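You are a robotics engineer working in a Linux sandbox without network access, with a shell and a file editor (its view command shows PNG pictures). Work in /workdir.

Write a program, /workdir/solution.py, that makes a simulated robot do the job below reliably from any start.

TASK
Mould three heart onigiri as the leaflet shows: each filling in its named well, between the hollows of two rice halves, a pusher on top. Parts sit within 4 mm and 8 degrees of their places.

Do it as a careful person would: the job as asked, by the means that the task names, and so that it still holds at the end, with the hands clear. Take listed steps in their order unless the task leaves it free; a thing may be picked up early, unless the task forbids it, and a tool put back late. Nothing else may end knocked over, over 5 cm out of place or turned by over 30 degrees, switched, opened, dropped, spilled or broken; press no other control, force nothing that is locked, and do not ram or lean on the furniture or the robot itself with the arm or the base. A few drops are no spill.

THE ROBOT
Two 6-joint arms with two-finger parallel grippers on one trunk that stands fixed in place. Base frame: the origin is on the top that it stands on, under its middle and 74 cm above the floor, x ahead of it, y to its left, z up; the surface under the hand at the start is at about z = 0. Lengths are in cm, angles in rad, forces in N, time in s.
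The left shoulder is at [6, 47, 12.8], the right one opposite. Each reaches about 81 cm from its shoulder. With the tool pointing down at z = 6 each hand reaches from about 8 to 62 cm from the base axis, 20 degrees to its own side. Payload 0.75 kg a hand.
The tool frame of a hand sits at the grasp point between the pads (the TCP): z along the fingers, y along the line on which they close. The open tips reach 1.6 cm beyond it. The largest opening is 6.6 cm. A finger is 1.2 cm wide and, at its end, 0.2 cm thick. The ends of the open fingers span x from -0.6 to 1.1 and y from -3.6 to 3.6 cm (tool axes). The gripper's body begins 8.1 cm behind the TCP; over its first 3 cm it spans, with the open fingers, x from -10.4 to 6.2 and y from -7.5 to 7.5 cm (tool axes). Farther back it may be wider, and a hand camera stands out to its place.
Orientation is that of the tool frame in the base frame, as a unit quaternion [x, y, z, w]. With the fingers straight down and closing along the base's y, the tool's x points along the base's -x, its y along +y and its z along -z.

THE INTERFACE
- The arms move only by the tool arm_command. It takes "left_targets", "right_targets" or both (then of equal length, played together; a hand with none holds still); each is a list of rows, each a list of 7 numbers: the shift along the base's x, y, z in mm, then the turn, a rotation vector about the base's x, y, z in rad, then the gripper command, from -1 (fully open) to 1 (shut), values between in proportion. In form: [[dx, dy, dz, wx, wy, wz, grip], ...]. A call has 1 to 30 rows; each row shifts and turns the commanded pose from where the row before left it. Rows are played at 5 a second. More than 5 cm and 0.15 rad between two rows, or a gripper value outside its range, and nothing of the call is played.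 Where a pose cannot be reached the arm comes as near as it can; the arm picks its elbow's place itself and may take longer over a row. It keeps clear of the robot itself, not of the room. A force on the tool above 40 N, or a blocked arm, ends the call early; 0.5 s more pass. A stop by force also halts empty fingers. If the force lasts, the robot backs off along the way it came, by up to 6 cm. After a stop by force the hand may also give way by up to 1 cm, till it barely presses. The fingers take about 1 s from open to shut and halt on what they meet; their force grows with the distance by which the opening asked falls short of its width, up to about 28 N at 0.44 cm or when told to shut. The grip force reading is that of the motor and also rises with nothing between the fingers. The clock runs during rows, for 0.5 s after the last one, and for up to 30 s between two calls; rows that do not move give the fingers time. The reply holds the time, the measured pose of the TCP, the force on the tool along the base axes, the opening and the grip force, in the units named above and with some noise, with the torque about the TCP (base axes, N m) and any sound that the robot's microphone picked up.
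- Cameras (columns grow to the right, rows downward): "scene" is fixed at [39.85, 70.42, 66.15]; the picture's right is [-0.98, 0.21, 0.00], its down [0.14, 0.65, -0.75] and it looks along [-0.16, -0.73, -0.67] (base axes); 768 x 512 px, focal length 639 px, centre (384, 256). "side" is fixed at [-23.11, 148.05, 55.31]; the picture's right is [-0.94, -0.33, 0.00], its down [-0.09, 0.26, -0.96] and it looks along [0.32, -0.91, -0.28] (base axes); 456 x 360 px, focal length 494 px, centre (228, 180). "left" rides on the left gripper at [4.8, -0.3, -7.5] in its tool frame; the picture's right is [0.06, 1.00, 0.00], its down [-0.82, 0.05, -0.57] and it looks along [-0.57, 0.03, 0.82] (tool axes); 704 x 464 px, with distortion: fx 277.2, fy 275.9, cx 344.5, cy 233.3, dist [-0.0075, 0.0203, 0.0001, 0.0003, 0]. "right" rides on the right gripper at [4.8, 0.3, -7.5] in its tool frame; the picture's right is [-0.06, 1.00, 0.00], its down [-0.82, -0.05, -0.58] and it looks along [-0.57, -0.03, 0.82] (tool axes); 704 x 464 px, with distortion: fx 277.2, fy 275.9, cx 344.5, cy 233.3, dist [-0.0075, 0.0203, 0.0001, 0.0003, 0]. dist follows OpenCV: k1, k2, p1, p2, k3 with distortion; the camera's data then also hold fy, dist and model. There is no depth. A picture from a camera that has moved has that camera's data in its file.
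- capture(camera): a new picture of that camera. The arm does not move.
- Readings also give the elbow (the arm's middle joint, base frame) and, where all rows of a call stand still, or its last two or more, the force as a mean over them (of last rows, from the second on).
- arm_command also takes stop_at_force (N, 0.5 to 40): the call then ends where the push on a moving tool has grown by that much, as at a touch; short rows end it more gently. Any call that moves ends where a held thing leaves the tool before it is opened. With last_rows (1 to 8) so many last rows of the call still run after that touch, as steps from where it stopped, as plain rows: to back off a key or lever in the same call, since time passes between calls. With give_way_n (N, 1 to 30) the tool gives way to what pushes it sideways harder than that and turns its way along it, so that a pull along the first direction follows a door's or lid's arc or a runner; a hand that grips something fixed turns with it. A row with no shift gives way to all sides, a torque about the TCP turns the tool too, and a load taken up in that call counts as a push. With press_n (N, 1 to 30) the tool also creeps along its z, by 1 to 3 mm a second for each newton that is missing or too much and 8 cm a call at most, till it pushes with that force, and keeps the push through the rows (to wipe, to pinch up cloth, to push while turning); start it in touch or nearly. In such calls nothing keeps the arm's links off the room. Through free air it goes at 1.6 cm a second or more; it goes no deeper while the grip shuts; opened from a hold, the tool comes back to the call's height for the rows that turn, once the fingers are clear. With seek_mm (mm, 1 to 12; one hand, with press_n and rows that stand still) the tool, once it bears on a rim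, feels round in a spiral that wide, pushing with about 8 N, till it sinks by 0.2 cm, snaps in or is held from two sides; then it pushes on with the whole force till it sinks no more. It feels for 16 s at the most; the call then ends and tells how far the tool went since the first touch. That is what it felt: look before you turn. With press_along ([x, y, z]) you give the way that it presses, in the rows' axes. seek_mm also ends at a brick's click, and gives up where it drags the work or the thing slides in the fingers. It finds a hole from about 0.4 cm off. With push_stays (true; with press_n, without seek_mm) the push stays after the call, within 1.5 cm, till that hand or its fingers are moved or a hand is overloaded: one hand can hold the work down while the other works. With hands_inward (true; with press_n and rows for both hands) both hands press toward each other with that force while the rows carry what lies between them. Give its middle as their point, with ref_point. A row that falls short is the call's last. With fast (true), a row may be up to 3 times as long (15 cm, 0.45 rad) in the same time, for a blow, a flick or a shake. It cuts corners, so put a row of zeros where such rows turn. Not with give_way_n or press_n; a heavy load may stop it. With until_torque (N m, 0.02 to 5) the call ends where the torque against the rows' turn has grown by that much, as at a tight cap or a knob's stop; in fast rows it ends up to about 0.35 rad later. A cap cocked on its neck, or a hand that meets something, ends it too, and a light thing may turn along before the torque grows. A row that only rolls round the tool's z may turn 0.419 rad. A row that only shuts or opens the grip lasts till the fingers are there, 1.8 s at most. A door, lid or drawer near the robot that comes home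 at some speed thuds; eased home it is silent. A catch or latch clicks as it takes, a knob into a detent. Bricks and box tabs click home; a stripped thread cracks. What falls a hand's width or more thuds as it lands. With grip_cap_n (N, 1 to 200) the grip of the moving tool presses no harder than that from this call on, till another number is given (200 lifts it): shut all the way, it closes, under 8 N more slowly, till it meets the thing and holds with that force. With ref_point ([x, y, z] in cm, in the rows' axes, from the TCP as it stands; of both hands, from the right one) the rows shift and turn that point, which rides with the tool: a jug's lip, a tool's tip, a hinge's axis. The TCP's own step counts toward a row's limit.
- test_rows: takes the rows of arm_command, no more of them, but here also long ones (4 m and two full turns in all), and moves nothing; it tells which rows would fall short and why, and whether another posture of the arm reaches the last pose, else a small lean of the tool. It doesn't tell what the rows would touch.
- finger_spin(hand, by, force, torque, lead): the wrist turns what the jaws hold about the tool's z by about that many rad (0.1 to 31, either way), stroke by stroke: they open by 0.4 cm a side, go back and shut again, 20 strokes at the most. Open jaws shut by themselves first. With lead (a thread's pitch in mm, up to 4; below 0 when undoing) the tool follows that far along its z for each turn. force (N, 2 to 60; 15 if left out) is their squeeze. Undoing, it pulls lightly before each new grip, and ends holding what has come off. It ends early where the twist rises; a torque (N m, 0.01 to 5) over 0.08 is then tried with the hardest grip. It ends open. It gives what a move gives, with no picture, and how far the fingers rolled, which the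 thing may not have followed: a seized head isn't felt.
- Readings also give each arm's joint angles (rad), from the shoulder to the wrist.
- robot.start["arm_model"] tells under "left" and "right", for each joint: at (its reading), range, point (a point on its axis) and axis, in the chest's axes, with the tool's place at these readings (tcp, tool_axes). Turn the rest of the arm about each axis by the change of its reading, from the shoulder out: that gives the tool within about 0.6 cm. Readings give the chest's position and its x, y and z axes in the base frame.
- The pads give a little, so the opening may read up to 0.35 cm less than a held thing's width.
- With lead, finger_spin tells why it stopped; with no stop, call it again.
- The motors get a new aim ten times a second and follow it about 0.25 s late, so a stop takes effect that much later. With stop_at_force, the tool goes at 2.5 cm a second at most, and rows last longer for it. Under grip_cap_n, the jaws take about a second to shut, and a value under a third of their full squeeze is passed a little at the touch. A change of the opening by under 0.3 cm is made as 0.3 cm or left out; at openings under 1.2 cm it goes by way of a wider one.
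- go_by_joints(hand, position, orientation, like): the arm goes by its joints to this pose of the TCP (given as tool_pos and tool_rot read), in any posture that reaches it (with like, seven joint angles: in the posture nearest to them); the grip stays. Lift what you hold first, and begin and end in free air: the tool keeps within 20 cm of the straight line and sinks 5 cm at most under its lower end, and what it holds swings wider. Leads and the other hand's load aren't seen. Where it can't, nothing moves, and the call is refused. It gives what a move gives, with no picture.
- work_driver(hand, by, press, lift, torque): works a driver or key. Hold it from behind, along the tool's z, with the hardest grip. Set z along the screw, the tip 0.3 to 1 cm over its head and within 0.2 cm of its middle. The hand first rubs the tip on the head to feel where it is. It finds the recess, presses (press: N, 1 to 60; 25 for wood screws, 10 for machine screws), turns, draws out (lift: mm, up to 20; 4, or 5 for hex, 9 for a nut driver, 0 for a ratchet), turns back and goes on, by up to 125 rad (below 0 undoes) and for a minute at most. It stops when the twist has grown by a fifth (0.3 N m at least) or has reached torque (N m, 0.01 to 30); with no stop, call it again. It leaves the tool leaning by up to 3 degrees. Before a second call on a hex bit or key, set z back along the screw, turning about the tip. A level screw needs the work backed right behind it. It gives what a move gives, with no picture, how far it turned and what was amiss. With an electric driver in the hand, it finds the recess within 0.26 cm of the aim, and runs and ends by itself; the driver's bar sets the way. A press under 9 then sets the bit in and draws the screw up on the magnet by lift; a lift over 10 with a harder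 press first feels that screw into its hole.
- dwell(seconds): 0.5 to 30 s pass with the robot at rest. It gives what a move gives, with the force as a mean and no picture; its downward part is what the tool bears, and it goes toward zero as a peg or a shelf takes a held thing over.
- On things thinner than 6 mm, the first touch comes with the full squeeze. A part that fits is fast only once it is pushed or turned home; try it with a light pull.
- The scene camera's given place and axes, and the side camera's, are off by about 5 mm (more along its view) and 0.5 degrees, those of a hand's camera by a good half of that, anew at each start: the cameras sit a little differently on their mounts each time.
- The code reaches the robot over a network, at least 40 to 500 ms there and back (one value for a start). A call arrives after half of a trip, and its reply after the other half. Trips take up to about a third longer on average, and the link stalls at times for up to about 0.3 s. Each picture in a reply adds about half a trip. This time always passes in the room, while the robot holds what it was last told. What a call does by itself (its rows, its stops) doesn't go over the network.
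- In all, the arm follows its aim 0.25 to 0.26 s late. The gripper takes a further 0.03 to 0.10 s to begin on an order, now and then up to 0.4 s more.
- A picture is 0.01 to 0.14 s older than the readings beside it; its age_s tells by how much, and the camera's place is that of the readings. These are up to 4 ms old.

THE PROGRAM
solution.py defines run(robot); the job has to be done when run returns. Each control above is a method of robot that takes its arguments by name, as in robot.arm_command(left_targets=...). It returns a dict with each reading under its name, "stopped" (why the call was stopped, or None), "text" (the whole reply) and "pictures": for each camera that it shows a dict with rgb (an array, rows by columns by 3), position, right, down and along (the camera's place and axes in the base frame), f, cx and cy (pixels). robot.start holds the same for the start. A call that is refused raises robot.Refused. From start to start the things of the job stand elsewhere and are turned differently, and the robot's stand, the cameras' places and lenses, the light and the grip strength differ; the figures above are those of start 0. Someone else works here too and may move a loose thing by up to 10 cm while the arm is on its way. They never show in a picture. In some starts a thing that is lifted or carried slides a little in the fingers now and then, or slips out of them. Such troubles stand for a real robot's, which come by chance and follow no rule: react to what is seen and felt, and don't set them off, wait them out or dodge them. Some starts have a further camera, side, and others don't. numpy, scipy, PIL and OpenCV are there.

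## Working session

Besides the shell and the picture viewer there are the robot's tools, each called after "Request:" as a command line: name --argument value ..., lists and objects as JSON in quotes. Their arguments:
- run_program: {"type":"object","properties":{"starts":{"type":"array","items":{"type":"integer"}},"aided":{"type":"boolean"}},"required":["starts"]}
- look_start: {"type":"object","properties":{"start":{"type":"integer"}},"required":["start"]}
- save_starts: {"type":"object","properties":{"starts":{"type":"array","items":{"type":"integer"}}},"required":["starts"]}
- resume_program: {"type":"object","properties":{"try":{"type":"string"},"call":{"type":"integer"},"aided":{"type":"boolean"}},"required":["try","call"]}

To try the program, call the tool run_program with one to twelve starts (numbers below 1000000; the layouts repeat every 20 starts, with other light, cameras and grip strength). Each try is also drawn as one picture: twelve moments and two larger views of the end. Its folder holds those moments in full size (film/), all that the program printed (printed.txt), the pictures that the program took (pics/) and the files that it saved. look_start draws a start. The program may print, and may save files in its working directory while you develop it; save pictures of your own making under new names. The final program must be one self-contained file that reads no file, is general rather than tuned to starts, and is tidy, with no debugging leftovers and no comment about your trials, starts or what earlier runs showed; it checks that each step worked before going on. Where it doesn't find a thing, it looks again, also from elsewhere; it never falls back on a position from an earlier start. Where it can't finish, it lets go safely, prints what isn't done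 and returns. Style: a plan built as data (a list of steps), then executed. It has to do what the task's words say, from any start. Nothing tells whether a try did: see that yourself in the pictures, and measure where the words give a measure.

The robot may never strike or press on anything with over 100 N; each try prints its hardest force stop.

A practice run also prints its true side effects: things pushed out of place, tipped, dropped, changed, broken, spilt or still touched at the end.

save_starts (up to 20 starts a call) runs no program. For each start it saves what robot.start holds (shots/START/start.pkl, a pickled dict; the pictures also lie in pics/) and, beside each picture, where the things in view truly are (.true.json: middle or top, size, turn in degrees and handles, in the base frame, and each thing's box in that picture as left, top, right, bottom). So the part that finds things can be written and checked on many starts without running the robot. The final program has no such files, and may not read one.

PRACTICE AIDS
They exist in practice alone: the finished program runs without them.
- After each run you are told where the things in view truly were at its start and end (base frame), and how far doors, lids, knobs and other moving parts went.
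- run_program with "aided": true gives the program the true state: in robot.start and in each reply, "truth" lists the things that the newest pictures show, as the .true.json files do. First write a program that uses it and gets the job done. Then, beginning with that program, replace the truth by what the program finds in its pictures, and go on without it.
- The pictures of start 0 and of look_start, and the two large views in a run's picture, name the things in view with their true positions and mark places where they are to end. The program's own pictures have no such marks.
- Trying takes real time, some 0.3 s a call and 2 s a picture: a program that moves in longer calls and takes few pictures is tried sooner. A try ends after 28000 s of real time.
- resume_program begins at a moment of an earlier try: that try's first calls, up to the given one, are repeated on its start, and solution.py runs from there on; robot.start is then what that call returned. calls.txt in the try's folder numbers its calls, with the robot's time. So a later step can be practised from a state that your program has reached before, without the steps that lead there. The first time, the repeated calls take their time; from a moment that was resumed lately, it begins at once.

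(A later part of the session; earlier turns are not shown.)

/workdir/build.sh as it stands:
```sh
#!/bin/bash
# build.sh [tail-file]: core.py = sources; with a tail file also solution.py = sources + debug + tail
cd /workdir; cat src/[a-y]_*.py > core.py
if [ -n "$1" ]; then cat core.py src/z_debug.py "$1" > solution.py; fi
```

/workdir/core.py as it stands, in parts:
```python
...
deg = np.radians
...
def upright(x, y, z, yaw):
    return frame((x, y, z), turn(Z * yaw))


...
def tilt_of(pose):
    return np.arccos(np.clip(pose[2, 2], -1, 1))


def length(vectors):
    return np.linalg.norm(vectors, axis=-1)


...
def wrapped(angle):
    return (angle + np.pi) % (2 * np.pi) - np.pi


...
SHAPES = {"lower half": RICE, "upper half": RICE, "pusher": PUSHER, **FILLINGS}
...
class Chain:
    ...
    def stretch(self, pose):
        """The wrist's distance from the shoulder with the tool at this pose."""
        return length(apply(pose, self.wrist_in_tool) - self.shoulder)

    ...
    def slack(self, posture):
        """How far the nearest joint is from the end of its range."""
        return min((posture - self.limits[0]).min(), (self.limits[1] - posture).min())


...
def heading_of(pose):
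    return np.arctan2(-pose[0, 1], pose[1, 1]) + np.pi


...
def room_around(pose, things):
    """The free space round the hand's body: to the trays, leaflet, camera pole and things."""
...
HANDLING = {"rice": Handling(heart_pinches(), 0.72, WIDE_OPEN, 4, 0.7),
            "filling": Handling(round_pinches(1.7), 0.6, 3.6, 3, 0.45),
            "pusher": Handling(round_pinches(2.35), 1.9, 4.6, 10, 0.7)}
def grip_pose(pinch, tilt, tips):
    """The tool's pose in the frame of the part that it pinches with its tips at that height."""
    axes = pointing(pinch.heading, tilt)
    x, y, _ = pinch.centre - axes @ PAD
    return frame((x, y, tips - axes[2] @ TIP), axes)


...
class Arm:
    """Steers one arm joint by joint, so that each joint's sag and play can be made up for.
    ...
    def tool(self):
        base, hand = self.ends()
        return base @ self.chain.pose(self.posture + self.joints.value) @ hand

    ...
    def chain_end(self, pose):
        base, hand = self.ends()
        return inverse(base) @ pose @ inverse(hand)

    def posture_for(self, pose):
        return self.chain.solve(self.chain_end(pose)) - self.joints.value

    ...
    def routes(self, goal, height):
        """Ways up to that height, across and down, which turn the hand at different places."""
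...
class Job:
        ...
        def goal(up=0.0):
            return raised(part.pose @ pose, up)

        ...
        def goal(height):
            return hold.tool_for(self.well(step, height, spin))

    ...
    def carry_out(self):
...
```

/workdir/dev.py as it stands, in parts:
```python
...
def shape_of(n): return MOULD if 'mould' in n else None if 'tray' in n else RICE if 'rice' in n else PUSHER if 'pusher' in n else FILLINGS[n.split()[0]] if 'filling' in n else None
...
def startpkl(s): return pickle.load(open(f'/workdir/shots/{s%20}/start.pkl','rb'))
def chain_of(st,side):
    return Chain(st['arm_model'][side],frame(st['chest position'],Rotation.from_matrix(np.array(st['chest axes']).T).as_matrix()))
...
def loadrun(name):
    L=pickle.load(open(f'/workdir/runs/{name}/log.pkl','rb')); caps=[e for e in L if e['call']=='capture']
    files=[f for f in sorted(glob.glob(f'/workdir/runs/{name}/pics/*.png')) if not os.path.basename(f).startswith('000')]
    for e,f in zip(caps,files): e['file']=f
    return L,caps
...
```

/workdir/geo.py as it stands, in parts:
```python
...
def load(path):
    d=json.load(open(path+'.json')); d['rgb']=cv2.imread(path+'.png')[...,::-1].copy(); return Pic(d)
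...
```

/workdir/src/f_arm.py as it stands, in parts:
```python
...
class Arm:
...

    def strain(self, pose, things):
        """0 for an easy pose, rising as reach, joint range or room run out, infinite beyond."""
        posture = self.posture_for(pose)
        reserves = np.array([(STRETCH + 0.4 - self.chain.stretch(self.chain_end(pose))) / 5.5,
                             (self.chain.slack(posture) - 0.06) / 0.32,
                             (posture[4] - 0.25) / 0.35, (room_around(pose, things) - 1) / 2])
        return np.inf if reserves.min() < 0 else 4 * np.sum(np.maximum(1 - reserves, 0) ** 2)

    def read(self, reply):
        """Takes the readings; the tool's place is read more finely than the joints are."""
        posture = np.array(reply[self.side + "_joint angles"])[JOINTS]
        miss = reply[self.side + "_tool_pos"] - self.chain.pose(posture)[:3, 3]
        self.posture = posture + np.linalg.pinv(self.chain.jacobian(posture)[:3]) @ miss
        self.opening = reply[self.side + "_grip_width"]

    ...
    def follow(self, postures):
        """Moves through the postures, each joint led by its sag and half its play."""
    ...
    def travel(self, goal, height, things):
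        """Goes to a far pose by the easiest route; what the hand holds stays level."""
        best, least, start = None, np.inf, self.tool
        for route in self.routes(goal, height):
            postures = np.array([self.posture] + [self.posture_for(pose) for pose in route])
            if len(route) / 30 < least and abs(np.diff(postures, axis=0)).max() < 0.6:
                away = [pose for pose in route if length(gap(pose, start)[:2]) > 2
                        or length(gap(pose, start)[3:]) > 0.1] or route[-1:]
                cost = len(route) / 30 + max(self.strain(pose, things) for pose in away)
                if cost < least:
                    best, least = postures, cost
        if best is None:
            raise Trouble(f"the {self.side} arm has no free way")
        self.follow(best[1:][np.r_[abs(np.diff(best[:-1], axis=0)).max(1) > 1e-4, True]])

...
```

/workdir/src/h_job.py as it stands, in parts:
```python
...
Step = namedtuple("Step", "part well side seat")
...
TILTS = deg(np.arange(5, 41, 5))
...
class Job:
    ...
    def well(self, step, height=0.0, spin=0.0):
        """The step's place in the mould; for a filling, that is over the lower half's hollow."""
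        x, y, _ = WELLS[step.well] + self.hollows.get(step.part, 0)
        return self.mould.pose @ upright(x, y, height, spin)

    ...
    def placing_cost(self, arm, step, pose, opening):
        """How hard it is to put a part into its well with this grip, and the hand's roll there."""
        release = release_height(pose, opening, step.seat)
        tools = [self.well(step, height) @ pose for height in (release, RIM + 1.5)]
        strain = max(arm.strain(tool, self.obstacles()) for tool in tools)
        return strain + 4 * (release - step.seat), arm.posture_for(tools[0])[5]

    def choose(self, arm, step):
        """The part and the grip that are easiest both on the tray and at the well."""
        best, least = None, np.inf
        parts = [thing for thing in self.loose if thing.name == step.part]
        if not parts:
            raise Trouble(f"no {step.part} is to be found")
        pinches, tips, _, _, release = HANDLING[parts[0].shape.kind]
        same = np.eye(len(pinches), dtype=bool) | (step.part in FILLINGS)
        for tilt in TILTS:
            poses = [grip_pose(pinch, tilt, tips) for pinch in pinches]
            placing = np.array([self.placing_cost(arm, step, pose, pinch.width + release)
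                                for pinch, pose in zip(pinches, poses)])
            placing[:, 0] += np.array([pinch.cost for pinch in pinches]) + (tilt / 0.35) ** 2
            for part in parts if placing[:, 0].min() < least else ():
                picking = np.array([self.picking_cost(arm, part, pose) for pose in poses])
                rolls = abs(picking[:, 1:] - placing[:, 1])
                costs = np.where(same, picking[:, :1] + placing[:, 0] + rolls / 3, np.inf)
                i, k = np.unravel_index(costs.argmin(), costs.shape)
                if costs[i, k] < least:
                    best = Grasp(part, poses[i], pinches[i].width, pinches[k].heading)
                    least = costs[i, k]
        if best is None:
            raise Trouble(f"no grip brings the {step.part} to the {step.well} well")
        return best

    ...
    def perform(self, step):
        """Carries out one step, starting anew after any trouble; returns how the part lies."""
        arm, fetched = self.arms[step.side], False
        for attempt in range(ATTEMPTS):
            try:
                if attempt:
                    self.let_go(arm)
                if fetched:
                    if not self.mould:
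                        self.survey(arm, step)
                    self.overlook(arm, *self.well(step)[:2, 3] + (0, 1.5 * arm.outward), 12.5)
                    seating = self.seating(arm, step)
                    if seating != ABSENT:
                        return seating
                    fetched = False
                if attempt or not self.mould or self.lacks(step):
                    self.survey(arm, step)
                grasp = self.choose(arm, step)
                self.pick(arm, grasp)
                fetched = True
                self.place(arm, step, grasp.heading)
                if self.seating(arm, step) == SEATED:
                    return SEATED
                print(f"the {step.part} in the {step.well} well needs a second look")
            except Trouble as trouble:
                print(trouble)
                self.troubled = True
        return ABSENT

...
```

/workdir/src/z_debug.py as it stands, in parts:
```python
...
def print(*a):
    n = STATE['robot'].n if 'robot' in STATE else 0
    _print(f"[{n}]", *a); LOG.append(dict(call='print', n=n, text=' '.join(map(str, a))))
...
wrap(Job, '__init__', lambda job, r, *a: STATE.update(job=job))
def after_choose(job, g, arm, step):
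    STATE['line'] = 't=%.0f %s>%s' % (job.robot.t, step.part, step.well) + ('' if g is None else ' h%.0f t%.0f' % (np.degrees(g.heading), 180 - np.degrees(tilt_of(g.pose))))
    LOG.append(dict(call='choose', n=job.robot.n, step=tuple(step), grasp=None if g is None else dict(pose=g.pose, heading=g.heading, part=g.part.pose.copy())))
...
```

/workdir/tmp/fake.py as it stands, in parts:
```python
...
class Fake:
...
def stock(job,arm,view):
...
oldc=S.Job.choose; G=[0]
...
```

```bash
cd /workdir && cat > tmp/hist.py <<'E'
import sys; sys.path.insert(0,'.')
from dev import *
n,what=sys.argv[1:3]
L,caps=loadrun(n); last=None
for i,e in enumerate(caps):
    T=[t for t in e['r']['truth'] if 'foot_top_z' in t]
    for t in T:
        if t['name'].startswith(what):
            s=(tuple(t['centre']),t['yaw'],t['tilt'])
            if s!=last: print(i,e['n'],e.get('step'),s)
            last=s
E
python3 tmp/hist.py 010_start76 kelp; python3 tmp/hist.py 009_start49 salmon | tail -4;  python3 tmp/hist.py 009_start52 kelp | tail -4; cat tmp/low*.py | head -60; ls tmp/*.py
```

```text
0 3 ('lower half', 'plum', 'left', 1.0) ((25.9, -28.3, 1.2), -84.0, 0)
63 187 ('kelp', 'kelp', 'right', 1.8) ((26.0, -28.4, 3.7), -84.0, 0)
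64 189 ('kelp', 'kelp', 'right', 1.8) ((42.8, -12.9, 10.8), -64.0, 1)
65 191 ('kelp', 'kelp', 'right', 1.8) ((38.9, -13.2, 7.4), -64.0, 2)
66 194 ('kelp', 'kelp', 'right', 1.8) ((38.8, -13.2, 4.9), -63.0, 1)
67 199 ('kelp', 'kelp', 'right', 1.8) ((38.7, -13.3, 3.6), -63.0, 1)
68 203 ('kelp', 'kelp', 'right', 1.8) ((38.6, -13.3, 2.6), -59.0, 9)
101 295 ('upper half', 'kelp', 'left', 2.6) ((38.6, -13.3, 2.5), -58.0, 3)
58 163 ('salmon', 'salmon', 'right', 1.8) ((33.9, -1.4, 5.9), -77.0, 1)
59 168 ('salmon', 'salmon', 'right', 1.8) ((33.9, -1.6, 4.6), -77.0, 2)
60 172 ('salmon', 'salmon', 'right', 1.8) ((33.9, -1.1, 2.6), -68.0, 42)
90 260 ('upper half', 'salmon', 'left', 2.6) ((33.8, -1.1, 2.6), -65.0, 51)
65 192 ('kelp', 'kelp', 'right', 1.8) ((40.5, -1.6, 2.6), -74.0, 49)
76 224 ('upper half', 'plum', 'left', 2.6) ((40.5, -1.6, 2.6), -75.0, 49)
96 277 ('upper half', 'kelp', 'left', 2.6) ((40.6, -2.0, 2.6), -81.0, 45)
105 303 ('pusher', 'plum', 'right', 4.2) ((40.6, -1.9, 2.6), -84.0, 51)
import sys; sys.path.insert(0,'.')
from dev import *
out=[]
for d in sorted(glob.glob('runs/00[89]_*')):
    name=os.path.basename(d); L,caps=loadrun(name); R={r['step'][1]:r for r in rel(name) if r['last'] and r['step'][0]=='lower half'}
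    for well in WELLS:
        s=[i for i,e in enumerate(caps) if 'seating' in e['where'] and e['step'][:2]==('lower half',well)][-1]
        p=[i for i,e in enumerate(caps) if 'place' in e['where'] and e['step'][:2]==(well,well)][0]
        pk=[i for i,e in enumerate(caps) if 'pick' in e['where'] and e['step'][:2]==('lower half',well) and e['in_hand'] is None]
        e=caps[s]; T=[t for t in e['r']['truth'] if 'foot_top_z' in t]; M=inverse(true_pose([t for t in T if 'mould' in t['name']][0]))
        t=min([t for t in T if 'rice heart' in t['name']],key=lambda t:length(apply(M,t['centre'])-WELLS[well]))
        true=apply(M,t['centre'])-WELLS[well]; yaw=yaw_of(M@true_pose(t))
        def pack(e): return dict(pic=picof(e),tool=e['tool'],mount=e['mount'],opening=e['opening'],W=[x for x in e['things'] if x['name']=='mould'][0]['pose']@frame(WELLS[well]),things=e['things'])
        out.append(dict(name=name,well=well,true=true[:2],yaw=yaw,est=R[well]['est'][:2],held=R[well]['true'][:2],check=pack(e),vantage=pack(caps[p]),pick=[pack(caps[i]) for i in pk[-3:]],heading=heading_of(R[well]['tool'])))
pickle.dump(out,open('tmp/low.pkl','wb'))
for k in ('true','est','held'): a=np.array([o[k] for o in out if o['name'][:3]=='009']); print(k,a.mean(0),a.std(0))
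a=np.array([o['true']-o['est'] for o in out if o['name'][:3]=='009']); print('true-est',a.mean(0),a.std(0))
a=np.array([o['true']-o['held'] for o in out if o['name'][:3]=='009']); print('true-held',a.mean(0),a.std(0))
for o in out:
    if o['name'][:3]=='009':
        Rz=turn(-Z*o['heading'])[:2,:2]
        print(o['name'][4:],o['well'][:4],'h%4.0f'%np.degrees(wrapped(o['heading'])),'est',Rz@o['est'],'held',Rz@o['held'],'landed',Rz@o['true'])
import sys; sys.path.insert(0,'.')
from dev import *
np.set_printoptions(precision=3)
D=pickle.load(open('tmp/low.pkl','rb'))
def mk(p): return View(p['pic'],p['tool'],p['mount'],p['opening'])
def fit(p,cue,grow=0,spread=(0.15,0.15,0,0,0,0.03),rough=0.05):
    v=mk(p); W=p['W']; v=v.through(apply(W,heart(MOUTH,Z*RIM)[0]))
    v.cues=dict(v.cues); v.cues['x']=np.float32(cue(v))
    sh=Shape('rice',[Contour(heart(grow),[(0,1.33)],'x',rough)],2.4,1.6)
    part=Thing('r',sh,raised(W,WELL_FLOOR)); v.fit([part],[part.pose],np.diag(np.r_[np.zeros(6),spread])**2,[])
    return (inverse(W)@part.pose)[:2,3],part.support,part.shown
def texture(v):
    g=v.tone[...,1]; h=abs(g-cv2.GaussianBlur(g,(0,0),1.2)); return cv2.GaussianBlur(h,(0,0),1.0)*10
K=cv2.getStructuringElement(cv2.MORPH_ELLIPSE,(5,5))
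cues=dict(pale=lambda v:v.cues['pale'],logG=lambda v:v.tone[...,1],white=lambda v:v.cues['white'],logR=lambda v:v.tone[...,0],closeG=lambda v:cv2.morphologyEx(v.tone[...,1],cv2.MORPH_CLOSE,K),texture=texture)
if __name__=='__main__':
  T=np.array([o['true'] for o in D]); print('none',T.std(0))
  for n,c in cues.items():
    for grow in (0,-0.1):
        r={k:[fit(o[k],c,grow) for o in D] for k in ('check','vantage')}; A,B=(np.array([x[0] for x in r[k]]) for k in r)
        print(n.ljust(8),grow,'check',(A-T).mean(0),(A-T).std(0),'max %.2f'%length(A-T).max(),'vant',(B-T).mean(0),(B-T).std(0),'diff',(A-B).std(0),'sup %.2f shown %.2f'%tuple(np.mean([x[1:] for x in r['check']],0)))
import sys; sys.path.insert(0,'.'); sys.path.insert(0,'tmp')
from low2 import *
T=np.array([o['true'] for o in D]); Es=np.array([o['est'] for o in D]); new=np.array([o['name'][:3]=='009' for o in D])
K3=cv2.getStructuringElement(cv2.MORPH_ELLIPSE,(3,3))
cues=dict(pale=cues['pale'],logG=cues['logG'],logB=lambda v:v.tone[...,2],deep=lambda v:np.log(v.rgb.min(2)+3),inv=lambda v:-60/(v.rgb.min(2)+10),close3=lambda v:cv2.morphologyEx(v.tone[...,1],cv2.MORPH_CLOSE,K3))
for n,c in cues.items():
    for grow in (-0.05,-0.1,-0.15):
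      for rough in (0.05,):
        r={k:[fit(o[k],c,grow,rough=rough) for o in D] for k in ('check','vantage')}; A,B=(np.array([x[0] for x in r[k]]) for k in r)
        print(n.ljust(8),grow,rough,'check',(A-T).mean(0),(A-T).std(0),'max %.2f'%length(A-T).max(),'vant',(B-T).mean(0),(B-T).std(0),'diff',(A-B).std(0),'mix',(0.65*A+0.35*Es-T)[new].std(0),(A-T)[new].std(0),'slope %.2f'%np.polyfit((A-A.mean(0)).ravel(),(T-T.mean(0)).ravel(),1)[0])
import sys; sys.path.insert(0,'.'); sys.path.insert(0,'tmp')
from low2 import *
G={}
for o in D:
    a=fit(o['check'],cues['pale'],-0.08)[0]; G.setdefault(o['name'],[]).append(np.r_[a-o['true'],o['est']-o['held'],np.degrees(yaw_of(o['check']['W']))])
for n,v in G.items():
    m=np.mean(v,0); print(n,'yaw %4.0f'%m[4],'mould frame',m[:2].round(2),'base',(turn(Z*deg(m[4]))[:2,:2]@m[:2]).round(2),'| held est-true',m[2:4].round(2))
tmp/apx.py
tmp/c2.py
tmp/c3.py
tmp/c4.py
tmp/calib.py
tmp/ctl.py
tmp/disc.py
tmp/dog.py
tmp/drops.py
tmp/fake.py
tmp/fcal.py
tmp/fcal2.py
tmp/fcal3.py
tmp/flow.py
tmp/fv.py
tmp/fy2.py
tmp/fyaw.py
tmp/grips.py
tmp/hist.py
tmp/jb.py
tmp/lagfit.py
tmp/lip.py
tmp/lip2.py
tmp/low.py
tmp/low2.py
tmp/low3.py
tmp/low4.py
tmp/ms.py
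tmp/plan1.py
tmp/reg.py
tmp/reg2.py
tmp/replay.py
tmp/replay2.py
tmp/res.py
tmp/rules.py
tmp/s1.py
tmp/slides.py
tmp/st.py
tmp/t1.py
tmp/t3.py
tmp/wells.py
tmp/wells2.py
tmp/wells3.py
tmp/wells4.py
```

```bash
cd /workdir && ls runs | head -30 | tr '\n' ' '; ls runs/010_start76 runs/010_start76/film; ls runs/010_start76/pics | head -8; for d in runs/00[0-5]*; do echo $d $(ls $d/pics | grep -c true) $(ls $d/pics | wc -l); done; cat tmp/fake.py
```

```text
002_start0 003_start0 003_start3 004_start0 004_start2 004_start3 005_start0 005_start3 005_start8 006_start0 006_start1 006_start16 006_start2 006_start4 006_start8 007_start10 007_start13 007_start24 007_start3 007_start5 007_start7 008_start10 008_start13 008_start24 008_start3 008_start5 008_start7 009_start40 009_start41 009_start42 runs/010_start76:
calls.txt
film
film.png
log.pkl
pics
printed.txt
solution.py

runs/010_start76/film:
00_0s.png
01_34s.png
02_62s.png
03_87s.png
04_109s.png
05_140s.png
06_191s.png
07_242s.png
08_300s.png
09_373s.png
10_487s.png
11_571s.png
000_left.json
000_left.png
000_right.json
000_right.png
000_scene.json
000_scene.png
000_side.json
000_side.png
runs/002_start0 0 58
runs/003_start0 0 38
runs/003_start3 0 38
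runs/004_start0 0 28
runs/004_start2 0 28
runs/004_start3 0 28
runs/005_start0 0 36
runs/005_start3 0 10
runs/005_start8 0 98
# dry run of the whole job without simulator or vision
import sys; sys.path.insert(0,'/workdir')
import core as S, numpy as np, pickle, json, time
from dev import shape_of
class Fake:
    def __init__(s,k):
        s.start=pickle.load(open(f'/workdir/shots/{k}/start.pkl','rb')); s.truth=json.load(open(f'/workdir/shots/{k}/pics/000_scene.true.json'))['things']
class V:
    def best_spin(s,t): return 0.5
    def trace(s,t): return np.zeros((1,3)),np.zeros((1,2))
def follow(arm,postures): arm.posture=np.array(postures[-1]); rows.append(len(postures))
def look(arm): v=V(); v.tool=arm.tool; return v
def stock(job,arm,view):
    if job.mould: return
    for t in job.robot.truth:
        s = shape_of(t['name'])
        if s is None: continue
        flip = t['tilt'] > 90
        name = s.kind if s in (S.MOULD, S.PUSHER) else t['name'].split()[0] if s.kind=='filling' else 'upper half' if flip else 'lower half'
        N = S.Thing(name, s, S.upright(*t['centre'][:2], t['foot_top_z'][0], S.deg(t['yaw'] - 180 * flip))); job.belief.loosen(N,S.NEWLY_FOUND)
        if s is S.MOULD: job.mould=N
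        else: job.loose.append(N)
def squeeze(arm,f): arm.grip=1; arm.opening=G[0].width
def setop(arm,o): arm.opening=o; arm.grip=0
oldc=S.Job.choose; G=[0]
def choose(job,arm,step):
    t=time.time(); g=G[0]=oldc(job,arm,step); h=S.HANDLING[g.part.shape.kind]; tilt=np.pi-S.tilt_of(g.pose)
    rel=S.release_height(S.grip_pose(h.pinches[0]._replace(heading=g.heading),tilt,h.tips) if step.part in S.FILLINGS else g.pose,g.width+h.release,step.seat)
    out.append('%4.0f/%2.0f/%.1f'%(np.degrees(S.wrapped(g.heading)),np.degrees(tilt),rel)); ct.append(time.time()-t); return g
olds=S.Job.seating
def seating(job,arm,step):
    if ALL:
        p=arm.posture; job.overlook(arm,*job.well(step)[:2,3]+(0,1.5*arm.outward),12.5); off.append(S.length((arm.tool-job.well(step))[:2,3])); arm.posture=p
    return S.SEATED
S.Arm.follow=follow; S.Arm.look=look; S.Arm.view_of=lambda *a:None; S.Job.take_stock=stock; S.Job.learn=lambda *a:[]; S.Hold.check=lambda *a:None; S.Arm.squeeze=squeeze; S.Arm.set_opening=setop
S.Job.choose=choose; S.Job.seating=seating; ALL=1
for k in map(int,sys.argv[1:]):
    job=S.Job(Fake(k),S.PLAN); rows=[]; out=[]; ct=[]; off=[]; t=time.time()
    job.carry_out(); n=sum(rows)
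    for arm in job.arms.values():
        for x,y in S.STATIONS:
            try: job.overlook(arm,x,y*arm.outward,24)
            except S.Trouble as e: print(x,y,e)
    print(k,' '.join(out),'rows',n,'%.0fs choose %.1f off %.1f'%(time.time()-t,max(ct),max(off)),flush=True)
```

View /workdir/runs/010_start76/film.png

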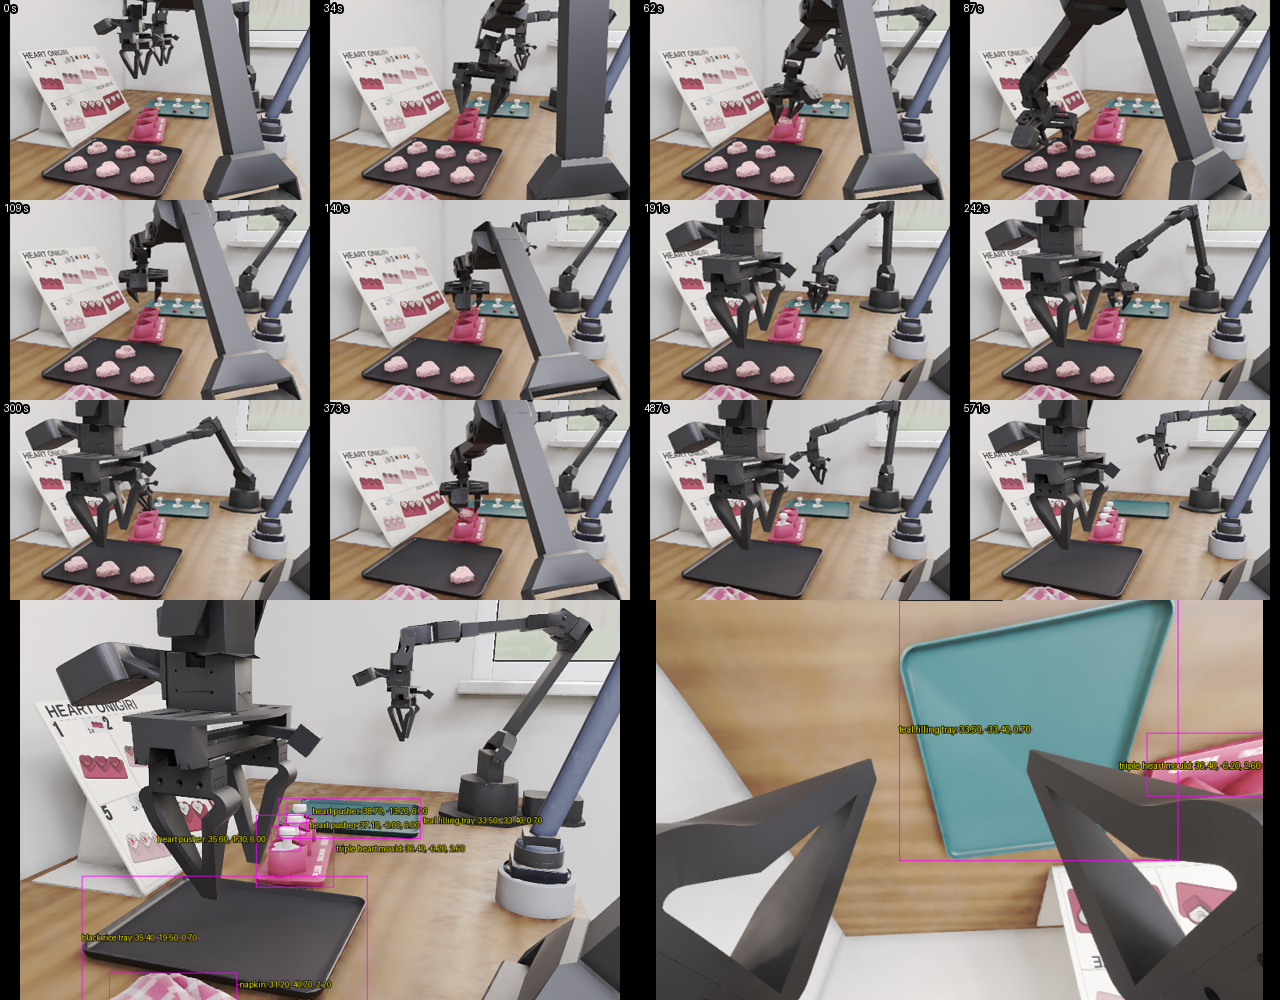

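```bash
cd /workdir && python3 - <<'E'
import json,numpy as np
for k in range(20):
    T=json.load(open(f'shots/{k}/pics/000_scene.true.json'))['things']
    g=lambda s:[t for t in T if s in t['name']]
    f=lambda t:'%5.1f %5.1f %4.0f'%(*t['centre'][:2],t['yaw'])
    print(k,'mould',f(g('mould')[0]),'| rice tray',f(g('rice tray')[0]),'| fill tray',f(g('filling tray')[0]),'| leaflet',f(g('leaflet')[0]) if g('leaflet') else '', len(T))
E
cat > tmp/fake2.py <<'E'
import sys; sys.path.insert(0,'/workdir/tmp'); seeds=list(map(int,sys.argv[1:])); del sys.argv[1:]
from fake import *
import fake
for seed in range(*seeds):
    rng=np.random.default_rng(seed); R=Fake(int(rng.integers(20)))
    for t in R.truth:
        if 'mould' in t['name']: t['centre'][:2]=rng.uniform(26,38),rng.uniform(-7,2); t['yaw']=rng.uniform(-180,180); m=t
        elif shape_of(t['name']) is not None and rng.random()<0.35: t['centre'][0]+=rng.uniform(-1.5,1.5); t['centre'][1]+=rng.uniform(-1.5,1.5); t['yaw']=rng.uniform(-180,180)
    job=S.Job(R,S.PLAN); fake.rows=[]; fake.out=[]; fake.ct=[]; fake.off=[]; said=[]; S.print=lambda *a:said.append(' '.join(map(str,a)))
    job.carry_out()
    print(seed,'%.1f %.1f %.0f'%(*m['centre'][:2],m['yaw']),'left',len(job.steps),sorted(set(s for s in said if not s.startswith('not done'))),' '.join(fake.out[3:6]),'off %.1f'%max(fake.off or [0]),flush=True)
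E
(OMP_NUM_THREADS=1 timeout 540 python3 tmp/fake2.py 0 40 > tmp/f2a.txt 2>&1 & OMP_NUM_THREADS=1 timeout 540 python3 tmp/fake2.py 40 80 > tmp/f2b.txt 2>&1; wait); cat tmp/f2a.txt tmp/f2b.txt | wc -l; cat tmp/f2a.txt tmp/f2b.txt | grep -v "left 0 \[\]"
```

```text
0 mould  28.9  -2.5  -70 | rice tray  34.2  24.9  -94 | fill tray  35.4 -28.5  -90 | leaflet  60.6  -1.5  -91 16
1 mould  32.5   0.9 -150 | rice tray  33.0  25.6  -87 | fill tray  34.8 -29.2  -93 | leaflet  60.6  -5.5  -89 16
2 mould  33.7  -2.8  -80 | rice tray  34.4  23.6  -94 | fill tray  34.1 -29.9  -97 | leaflet  60.9   0.5  -92 16
3 mould  31.9  -1.7  -88 | rice tray  33.4  24.2  -94 | fill tray  35.4 -28.5  -90 | leaflet  60.2  -1.4  -90 16
4 mould  28.7  -2.3   42 | rice tray  33.5  24.9  -91 | fill tray  34.6 -29.2  -88 | leaflet  61.4  -1.4  -89 16
5 mould  26.9  -2.5  -91 | rice tray  34.2  24.8  -84 | fill tray  35.4 -28.5  -90 | leaflet  60.4  -1.5  -91 16
6 mould  28.7  -2.5  -96 | rice tray  32.6  25.3  -78 | fill tray  35.4 -28.5  -90 | leaflet  60.5  -2.2  -91 16
7 mould  34.9  -2.8  -93 | rice tray  33.2  25.2  -89 | fill tray  35.4 -28.5  -90 | leaflet  62.1  -6.4  -90 16
8 mould  31.2  -3.5  170 | rice tray  34.4  24.9  -93 | fill tray  34.7 -30.2  -89 | leaflet  61.1  -3.6  -90 16
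9 mould  33.2  -1.6  -77 | rice tray  33.1  24.9  -92 | fill tray  34.2 -28.6  -86 | leaflet  62.1  -2.6  -90 16
10 mould  31.7  -0.6   15 | rice tray  32.8  24.7  -99 | fill tray  35.4 -28.5  -90 | leaflet  60.9  -5.0  -93 16
11 mould  29.6  -1.2  -88 | rice tray  35.4  24.5  -90 | fill tray  33.7 -28.4  -87 | leaflet  61.0  -1.9  -92 16
12 mould  33.9   0.9  -29 | rice tray  34.7  24.7  -92 | fill tray  33.5 -28.3  -85 | leaflet  61.3  -4.4  -89 16
13 mould  29.9  -1.9 -178 | rice tray  35.4  24.5  -90 | fill tray  34.2 -28.3  -87 | leaflet  61.4  -2.6  -90 16
14 mould  32.2  -3.2  -82 | rice tray  33.5  24.3  -85 | fill tray  35.4 -28.5  -90 | leaflet  61.2  -2.0  -89 16
15 mould  28.1  -1.5  -82 | rice tray  33.4  24.7  -88 | fill tray  35.4 -28.5  -90 | leaflet  60.9  -3.3  -88 16
16 mould  36.4  -6.2  -78 | rice tray  35.4  19.5  -90 | fill tray  33.5 -33.4  -84 | leaflet  61.7  -5.7  -89 16
17 mould  36.9  -2.5  -89 | rice tray  34.0  25.2  -87 | fill tray  33.8 -28.4  -87 | leaflet  61.0   2.4  -92 16
18 mould  32.7  -3.0  -90 | rice tray  33.8  25.0  -93 | fill tray  34.4 -28.9  -95 | leaflet  60.4  -3.6  -90 16
19 mould  37.0  -0.2  -91 | rice tray  33.7  24.7  -90 | fill tray  34.9 -29.0  -90 | leaflet  60.8  -1.0  -91 16
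80
12 37.4 -5.3 -115 left 10 ['no grip brings the lower half to the kelp well', 'the lower half is absent in the kelp well']  off 1.5
27 29.8 -5.9 -64 left 10 ['no grip brings the lower half to the kelp well', 'the lower half is absent in the kelp well']  off 1.5
32 32.9 -3.6 -64 left 10 ['the left arm has no free way', 'the lower half is absent in the kelp well']   48/30/4.6   48/30/4.6   48/30/4.6 off 1.5
37 33.9 -6.4 73 left 12 ['the left arm has no free way', 'the lower half is absent in the plum well']  off 0.0
41 35.2 -5.9 118 left 12 ['no grip brings the lower half to the plum well', 'the lower half is absent in the plum well']  off 0.0
59 35.9 -5.9 -44 left 10 ['the left arm has no free way', 'the lower half is absent in the kelp well']  off 1.5
64 32.3 -6.4 -65 left 10 ['no grip brings the lower half to the kelp well', 'the lower half is absent in the kelp well']  off 1.5
77 32.6 -4.8 -60 left 10 ['no grip brings the lower half to the kelp well', 'the lower half is absent in the kelp well']  off 1.5
```

```bash
cd /workdir && python3 - <<'E'
from dev import *
for k in (0,5,16):
    st=startpkl(k)
    for side in ('left','right'):
        c=chain_of(st,side); print(k,side,c.shoulder,'max stretch %.2f'%(length(c.shoulder-c.elbow)+length(c.wrist-c.elbow)),'wrist',c.wrist_in_tool)
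print(c.limits)
E
sed -i 's/rng.uniform(-7,2)/rng.uniform(*YR)/; s/^import fake$/import fake,os; YR=eval(os.environ.get("YR","(-7,2)"))/' tmp/fake2.py
export YR="(-4,-2)" OMP_NUM_THREADS=1
(timeout 500 python3 tmp/fake2.py 100 160 > tmp/f2a.txt 2>&1 & timeout 500 python3 tmp/fake2.py 160 220 > tmp/f2b.txt 2>&1; wait); cat tmp/f2a.txt tmp/f2b.txt | wc -l; cat tmp/f2a.txt tmp/f2b.txt | grep -v "left 0 \[\]"
```

```text
0 left [ 5.98 47.   12.8 ] max stretch 60.60 wrist [ -0.01  -0.   -19.97]
0 right [  6.02 -47.    12.8 ] max stretch 60.59 wrist [ -0.01   0.   -19.97]
5 left [ 6.01 46.99 12.82] max stretch 60.59 wrist [ -0.01   0.   -19.97]
5 right [  6.01 -47.01  12.82] max stretch 60.59 wrist [ -0.01   0.   -19.98]
16 left [ 5.99 47.   12.8 ] max stretch 60.59 wrist [ -0.01   0.01 -19.97]
16 right [  5.99 -47.    12.8 ] max stretch 60.59 wrist [ -0.02  -0.   -19.97]
[[-3.05 -1.82  0.03 -3.05 -1.83 -3.05]
 [ 3.05  1.22  3.11  3.05  2.2   3.05]]
79
109 36.1 -2.5 -61 left 10 ['no grip brings the lower half to the kelp well', 'the lower half is absent in the kelp well']  off 1.5
```

```bash
cd /workdir && cat > tmp/fake3.py <<'E'
import sys,os; sys.path.insert(0,'/workdir/tmp'); seeds=list(map(int,sys.argv[1:])); del sys.argv[1:]
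from fake import *
import fake,traceback
np.set_printoptions(precision=2,suppress=True,linewidth=200)
exec(os.environ.get('SET',''))
YR=eval(os.environ.get("YR","(-7,2)"))
oldt=S.Arm.travel
def reserves(self,pose,things):
    posture=self.posture_for(pose)
    return np.array([self.chain.stretch(self.chain_end(pose)),self.chain.slack(posture),posture[4],S.room_around(pose,things)])
def travel(arm,goal,height,things):
    try: oldt(arm,goal,height,things)
    except S.Trouble:
        if not once:
            once.append(1); print('   from',traceback.extract_stack()[-3].name,arm.tool[:3,3],'to',goal[:3,3],'h %.0f t %.0f'%(np.degrees(S.heading_of(goal)),180-np.degrees(S.tilt_of(goal))),reserves(arm,goal,things),arm.posture,arm.posture_for(goal))
            for r in arm.routes(goal,height): print('    ',np.array([reserves(arm,p,things) for p in r]).min(0))
        raise
S.Arm.travel=travel
for seed in seeds:
    once=[]
    rng=np.random.default_rng(seed); R=Fake(int(rng.integers(20)))
    for t in R.truth:
        if 'mould' in t['name']: t['centre'][:2]=rng.uniform(26,38),rng.uniform(*YR); t['yaw']=rng.uniform(-180,180); m=t
        elif shape_of(t['name']) is not None and rng.random()<0.35: t['centre'][0]+=rng.uniform(-1.5,1.5); t['centre'][1]+=rng.uniform(-1.5,1.5); t['yaw']=rng.uniform(-180,180)
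    job=S.Job(R,S.PLAN); fake.rows=[]; fake.out=[]; fake.ct=[]; fake.off=[]; said=[]; S.print=lambda *a:said.append(' '.join(map(str,a)))
    job.carry_out()
    print(seed,'%.1f %.1f %.0f'%(*m['centre'][:2],m['yaw']),'left',len(job.steps),sorted(set(s for s in said if not s.startswith('not done')))[:1],' '.join(fake.out[:3]),'off %.1f'%max(fake.off or [0]),flush=True)
E
export OMP_NUM_THREADS=1
(python3 tmp/fake3.py 32 37 59 > tmp/f2a.txt 2>&1 & SET='S.TILTS=S.deg(np.arange(5,56,5))' python3 tmp/fake3.py 12 27 32 37 41 59 64 77 > tmp/f2b.txt 2>&1; wait); cat tmp/f2a.txt; echo; cat tmp/f2b.txt;  SET='S.STRETCH=59.5' python3 tmp/fake3.py 12 27 32 37 41 59 64 77
```

```text
   from pick [34.34 -2.95 11.59] to [42.13 22.17 10.79] h 323 t 30 [37.17  0.03  0.55 10.6 ] [0.95 0.69 0.95 0.31 1.33 2.1 ] [0.59 0.05 2.02 0.06 0.55 3.03]
     [37.17  0.03  0.55  9.07]
     [37.17 -0.05  0.55  8.31]
     [37.17  0.03  0.55  6.93]
     [28.35 -0.08  0.53  9.41]
32 32.9 -3.6 -64 left 10 ['the left arm has no free way'] -132/ 5/4.6  -48/20/4.6   48/30/4.6 off 1.5
   from overlook [ 30.03 -12.74  11.45] to [ 31.07 -11.73  12.5 ] h 270 t 30 [57.38  0.46  1.08  9.21] [ 1.23  0.68  1.05 -0.18  0.81 -2.87] [1.1  0.75 0.85 0.26 1.08 2.6 ]
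     [55.09  0.05  0.81  7.77]
     [55.09  0.06  0.81  7.51]
     [54.82  0.04  0.81  8.2 ]
     [26.98 -0.06  0.44  8.2 ]
37 33.9 -6.4 73 left 12 ['the left arm has no free way'] -132/35/4.6 off 0.0
   from overlook [40.97 -9.83 11.44] to [40.33 -7.25 12.5 ] h 270 t 30 [58.5   0.4   1.19  9.61] [ 1.07  0.78  0.87 -0.21  0.89 -2.77] [0.91 0.82 0.72 0.34 1.19 2.42]
     [57.23  0.04  0.89  6.72]
     [57.23  0.05  0.89  6.72]
     [55.06  0.03  0.82  6.72]
     [26.64 -0.02  0.42  6.72]
59 35.9 -5.9 -44 left 10 ['the left arm has no free way']  -48/ 5/4.6  -48/25/4.6    0/35/4.6 off 1.5

12 37.4 -5.3 -115 left 10 ['no grip brings the lower half to the kelp well']   48/20/4.6   48/25/4.6 off 1.5
27 29.8 -5.9 -64 left 10 ['no grip brings the lower half to the kelp well'] -132/ 5/4.6  -48/20/4.6 off 1.5
   from pick [34.34 -2.95 11.59] to [42.13 22.17 10.79] h 323 t 30 [37.17  0.03  0.55 10.6 ] [0.95 0.69 0.95 0.31 1.33 2.1 ] [0.59 0.05 2.02 0.06 0.55 3.03]
     [37.17  0.03  0.55  9.07]
     [37.17 -0.05  0.55  8.31]
     [37.17  0.03  0.55  6.93]
     [28.35 -0.08  0.53  9.41]
32 32.9 -3.6 -64 left 10 ['the left arm has no free way'] -132/ 5/4.6  -48/20/4.6   48/30/4.6 off 1.5
   from overlook [ 30.03 -12.74  11.45] to [ 31.07 -11.73  12.5 ] h 270 t 30 [57.38  0.46  1.08  9.21] [ 1.23  0.68  1.05 -0.18  0.81 -2.87] [1.1  0.75 0.85 0.26 1.08 2.6 ]
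     [55.09  0.05  0.81  7.77]
     [55.09  0.06  0.81  7.51]
     [54.82  0.04  0.81  8.2 ]
     [26.98 -0.06  0.44  8.2 ]
37 33.9 -6.4 73 left 12 ['the left arm has no free way'] -132/35/4.6 off 0.0
41 35.2 -5.9 118 left 12 ['no grip brings the lower half to the plum well']  off 0.0
   from overlook [40.97 -9.83 11.44] to [40.33 -7.25 12.5 ] h 270 t 30 [58.5   0.4   1.19  9.61] [ 1.07  0.78  0.87 -0.21  0.89 -2.77] [0.91 0.82 0.72 0.34 1.19 2.42]
     [57.23  0.04  0.89  6.72]
     [57.23  0.05  0.89  6.72]
     [55.06  0.03  0.82  6.72]
     [26.64 -0.02  0.42  6.72]
59 35.9 -5.9 -44 left 10 ['the left arm has no free way']  -48/ 5/4.6  -48/25/4.6    0/35/4.6 off 1.5
64 32.3 -6.4 -65 left 10 ['no grip brings the lower half to the kelp well']  -48/ 5/4.6  -48/25/4.6 off 1.5
77 32.6 -4.8 -60 left 10 ['no grip brings the lower half to the kelp well']  -48/ 5/4.6  -48/25/4.6 off 1.5
12 37.4 -5.3 -115 left 10 ['no grip brings the lower half to the kelp well']   48/15/4.6   48/25/4.6 off 1.5
27 29.8 -5.9 -64 left 0 [] -132/ 5/4.6  -48/20/4.6   48/30/4.6 off 1.5
   from pick [34.34 -2.95 11.59] to [42.13 22.17 10.79] h 323 t 30 [37.17  0.03  0.55 10.6 ] [0.95 0.69 0.95 0.31 1.33 2.1 ] [0.59 0.05 2.02 0.06 0.55 3.03]
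     [37.17  0.03  0.55  9.07]
     [37.17 -0.05  0.55  8.31]
     [37.17  0.03  0.55  6.93]
     [28.35 -0.08  0.53  9.41]
32 32.9 -3.6 -64 left 10 ['the left arm has no free way']  132/ 5/4.6  -48/20/4.6   48/30/4.6 off 1.5
   from overlook [ 30.09 -12.86  11.5 ] to [ 31.07 -11.73  12.5 ] h 270 t 30 [57.38  0.46  1.08  9.21] [ 1.22  0.75  0.89 -0.12  0.99 -2.92] [1.1  0.75 0.85 0.26 1.08 2.6 ]
     [56.96  0.01  0.99  8.63]
     [56.96  0.02  0.99  8.2 ]
     [56.58  0.01  0.99  8.63]
     [28.77 -0.08  0.58  8.63]
37 33.9 -6.4 73 left 12 ['the left arm has no free way'] -132/30/4.6 off 0.0
41 35.2 -5.9 118 left 12 ['no grip brings the lower half to the plum well']  off 0.0
   from overlook [40.97 -9.82 11.44] to [40.97 -8.07 12.5 ] h 270 t 30 [59.5   0.32  1.26  9.61] [ 1.07  0.79  0.86 -0.23  0.9  -2.75] [0.91 0.9  0.57 0.33 1.26 2.44]
     [57.31 -0.03  0.9   6.72]
     [57.31 -0.02  0.9   6.72]
     [56.12 -0.04  0.87  6.72]
     [26.62 -0.08  0.42  6.72]
59 35.9 -5.9 -44 left 10 ['the left arm has no free way']  -48/ 5/4.6  -48/20/4.6    0/35/4.6 off 1.5
64 32.3 -6.4 -65 left 10 ['no grip brings the lower half to the kelp well']  -48/ 5/4.6  -48/25/4.6 off 1.5
77 32.6 -4.8 -60 left 10 ['no grip brings the lower half to the kelp well'] -132/ 5/4.6  -48/20/4.6 off 1.5
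```

```bash
cd /workdir && rm -rf old10 && cp -r src old10 && python3 - <<'E'
import re
def sub(f,a,b):
    s=open(f).read(); assert s.count(a)==1,(f,a,s.count(a)); open(f,'w').write(s.replace(a,b))
f='src/f_arm.py'
sub(f,'''    def strain(self, pose, things):
        """0 for an easy pose, rising as reach, joint range or room run out, infinite beyond."""''','''    def strain(self, pose, things, spare=0.06):
        """0 for an easy pose, rising as reach, joint range or room run out, infinite beyond."""''')
sub(f,"(self.chain.slack(posture) - 0.06) / 0.32,","(self.chain.slack(posture) - spare) / (0.38 - spare),")
sub(f,"max(self.strain(pose, things) for pose in away)","max(self.strain(pose, things, -0.08) for pose in away)")
sub(f,'''        self.follow(best[1:][np.r_[''','''        best = np.clip(best, *self.chain.limits + [[0.02], [-0.02]])
        self.follow(best[1:][np.r_[''')
f='src/h_job.py'
sub(f,'''    def choose(self, arm, step):
        """The part and the grip that are easiest both on the tray and at the well."""''','''    def choose(self, arm, step, tried):
        """The part and the grip that are easiest on the tray and at the well, and not tried out."""''')
sub(f,'''        for tilt in TILTS:
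''','''        uses = np.array([sum(abs(wrapped(pinch.heading - grasp.heading)) < 0.5 for grasp in tried)
                         for pinch in pinches])
        dislike = 3 * np.maximum(uses - 1, 0) + [pinch.cost for pinch in pinches]
        for tilt in TILTS:
''')
sub(f,"placing[:, 0] += np.array([pinch.cost for pinch in pinches]) + (tilt / 0.35) ** 2","placing[:, 0] += dislike + (tilt / 0.35) ** 2")
sub(f,"arm, fetched = self.arms[step.side], False","arm, fetched, tried = self.arms[step.side], False, []")
sub(f,'''                grasp = self.choose(arm, step)
''','''                grasp = self.choose(arm, step, tried)
                tried.append(grasp)
''')
sub('src/z_debug.py',"def after_choose(job, g, arm, step):","def after_choose(job, g, arm, step, *a):")
sub('tmp/fake.py',"def choose(job,arm,step):","def choose(job,arm,step,*a):")
sub('tmp/fake.py',"oldc(job,arm,step)","oldc(job,arm,step,*a)")
E
./build.sh; export OMP_NUM_THREADS=1; python3 tmp/fake3.py 32 37 59
cat > tmp/grid.py <<'E'
import sys,os; sys.path.insert(0,'/workdir/tmp'); del sys.argv[1:]
from fake import *
exec(os.environ.get('SET',''))
R=Fake(0); job=S.Job(R,S.PLAN); stock(job,None,None)
job.loose=[]
def best(side,part,well,seat):
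    arm=job.arms[side]; h=S.HANDLING[S.SHAPES[part].kind]; st=S.Step(part,well,side,seat); b=(np.inf,0)
    for tilt in S.TILTS:
        for p in h.pinches:
            c=job.placing_cost(arm,st,S.grip_pose(p,tilt,h.tips),p.width+h.release)[0]+p.cost+(tilt/0.35)**2
            b=min(b,(c,tilt))
    return '--' if b[0]==np.inf else '%2.0f'%np.degrees(b[1])
yaws=range(-115,-54,5); print(' '*9,' '.join('%2d'%(-y%100) for y in yaws))
for y in (-2.5,-5,-7.5,-10):
    for x in (28,32,37):
        row=[]
        for yaw in yaws:
            job.mould.pose=S.upright(x,y,0,S.deg(yaw)); row.append(best('left','lower half','kelp',1.0))
        print('%3d %5.1f'%(x,y),' '.join(row),flush=True)
E
(python3 tmp/grid.py > tmp/f2a.txt & SET='S.TILTS=S.deg(np.arange(5,56,5)); S.STRETCH=59.5' python3 tmp/grid.py > tmp/f2b.txt; wait); paste tmp/f2a.txt tmp/f2b.txt
```

```text
32 32.9 -3.6 -64 left 4 ['no grip brings the upper half to the kelp well'] -132/ 5/4.6  -48/20/4.6   48/30/4.6 off 1.5
37 33.9 -6.4 73 left 0 [] -132/35/4.6 -180/20/4.6  -48/10/4.6 off 1.5
59 35.9 -5.9 -44 left 0 []  -48/ 5/4.6  -48/25/4.6    0/35/4.6 off 3.6
          15 10  5  0 95 90 85 80 75 70 65 60 55	          15 10  5  0 95 90 85 80 75 70 65 60 55
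 28  -2.5 25 25 25 25 25 25 25 25 30 30 30 30 30	 28  -2.5 20 20 20 20 20 20 25 25 25 25 25 30 25
 32  -2.5 30 30 30 30 25 30 30 30 30 35 35 35 35	 32  -2.5 25 25 25 25 25 25 25 25 30 30 30 30 35
 37  -2.5 35 35 35 35 35 35 35 35 35 40 40 40 40	 37  -2.5 35 35 35 35 30 30 30 35 35 35 35 40 40
 28  -5.0 30 30 30 30 30 30 30 35 35 35 35 35 35	 28  -5.0 30 25 25 25 25 30 30 30 30 30 35 35 35
 32  -5.0 35 35 35 35 30 35 35 35 40 40 40 40 40	 32  -5.0 35 35 30 30 30 30 30 35 35 35 40 40 40
 37  -5.0 40 40 40 40 35 40 40 40 40 40 40 -- --	 37  -5.0 40 35 40 35 35 35 35 40 40 40 45 45 45
 28  -7.5 35 35 35 35 35 35 40 40 40 40 40 40 40	 28  -7.5 35 35 30 30 30 35 35 35 40 40 40 40 40
 32  -7.5 40 40 40 35 40 40 40 40 40 40 -- -- 35	 32  -7.5 35 40 35 35 35 35 40 40 40 45 45 45 45
 37  -7.5 -- -- 40 40 40 40 40 40 40 40 40 -- --	 37  -7.5 50 -- 40 40 40 40 45 45 45 45 50 55 55
 28 -10.0 40 40 40 40 40 40 40 40 35 -- -- 35 35	 28 -10.0 40 40 35 35 40 40 40 45 45 45 50 45 45
 32 -10.0 -- 40 40 40 40 40 40 40 40 40 -- -- 35	 32 -10.0 -- 40 40 40 40 45 45 45 45 50 55 55 35
 37 -10.0 -- -- 40 40 -- -- -- -- -- -- -- -- --	 37 -10.0 -- -- 45 45 45 45 50 50 50 40 -- -- 40
```

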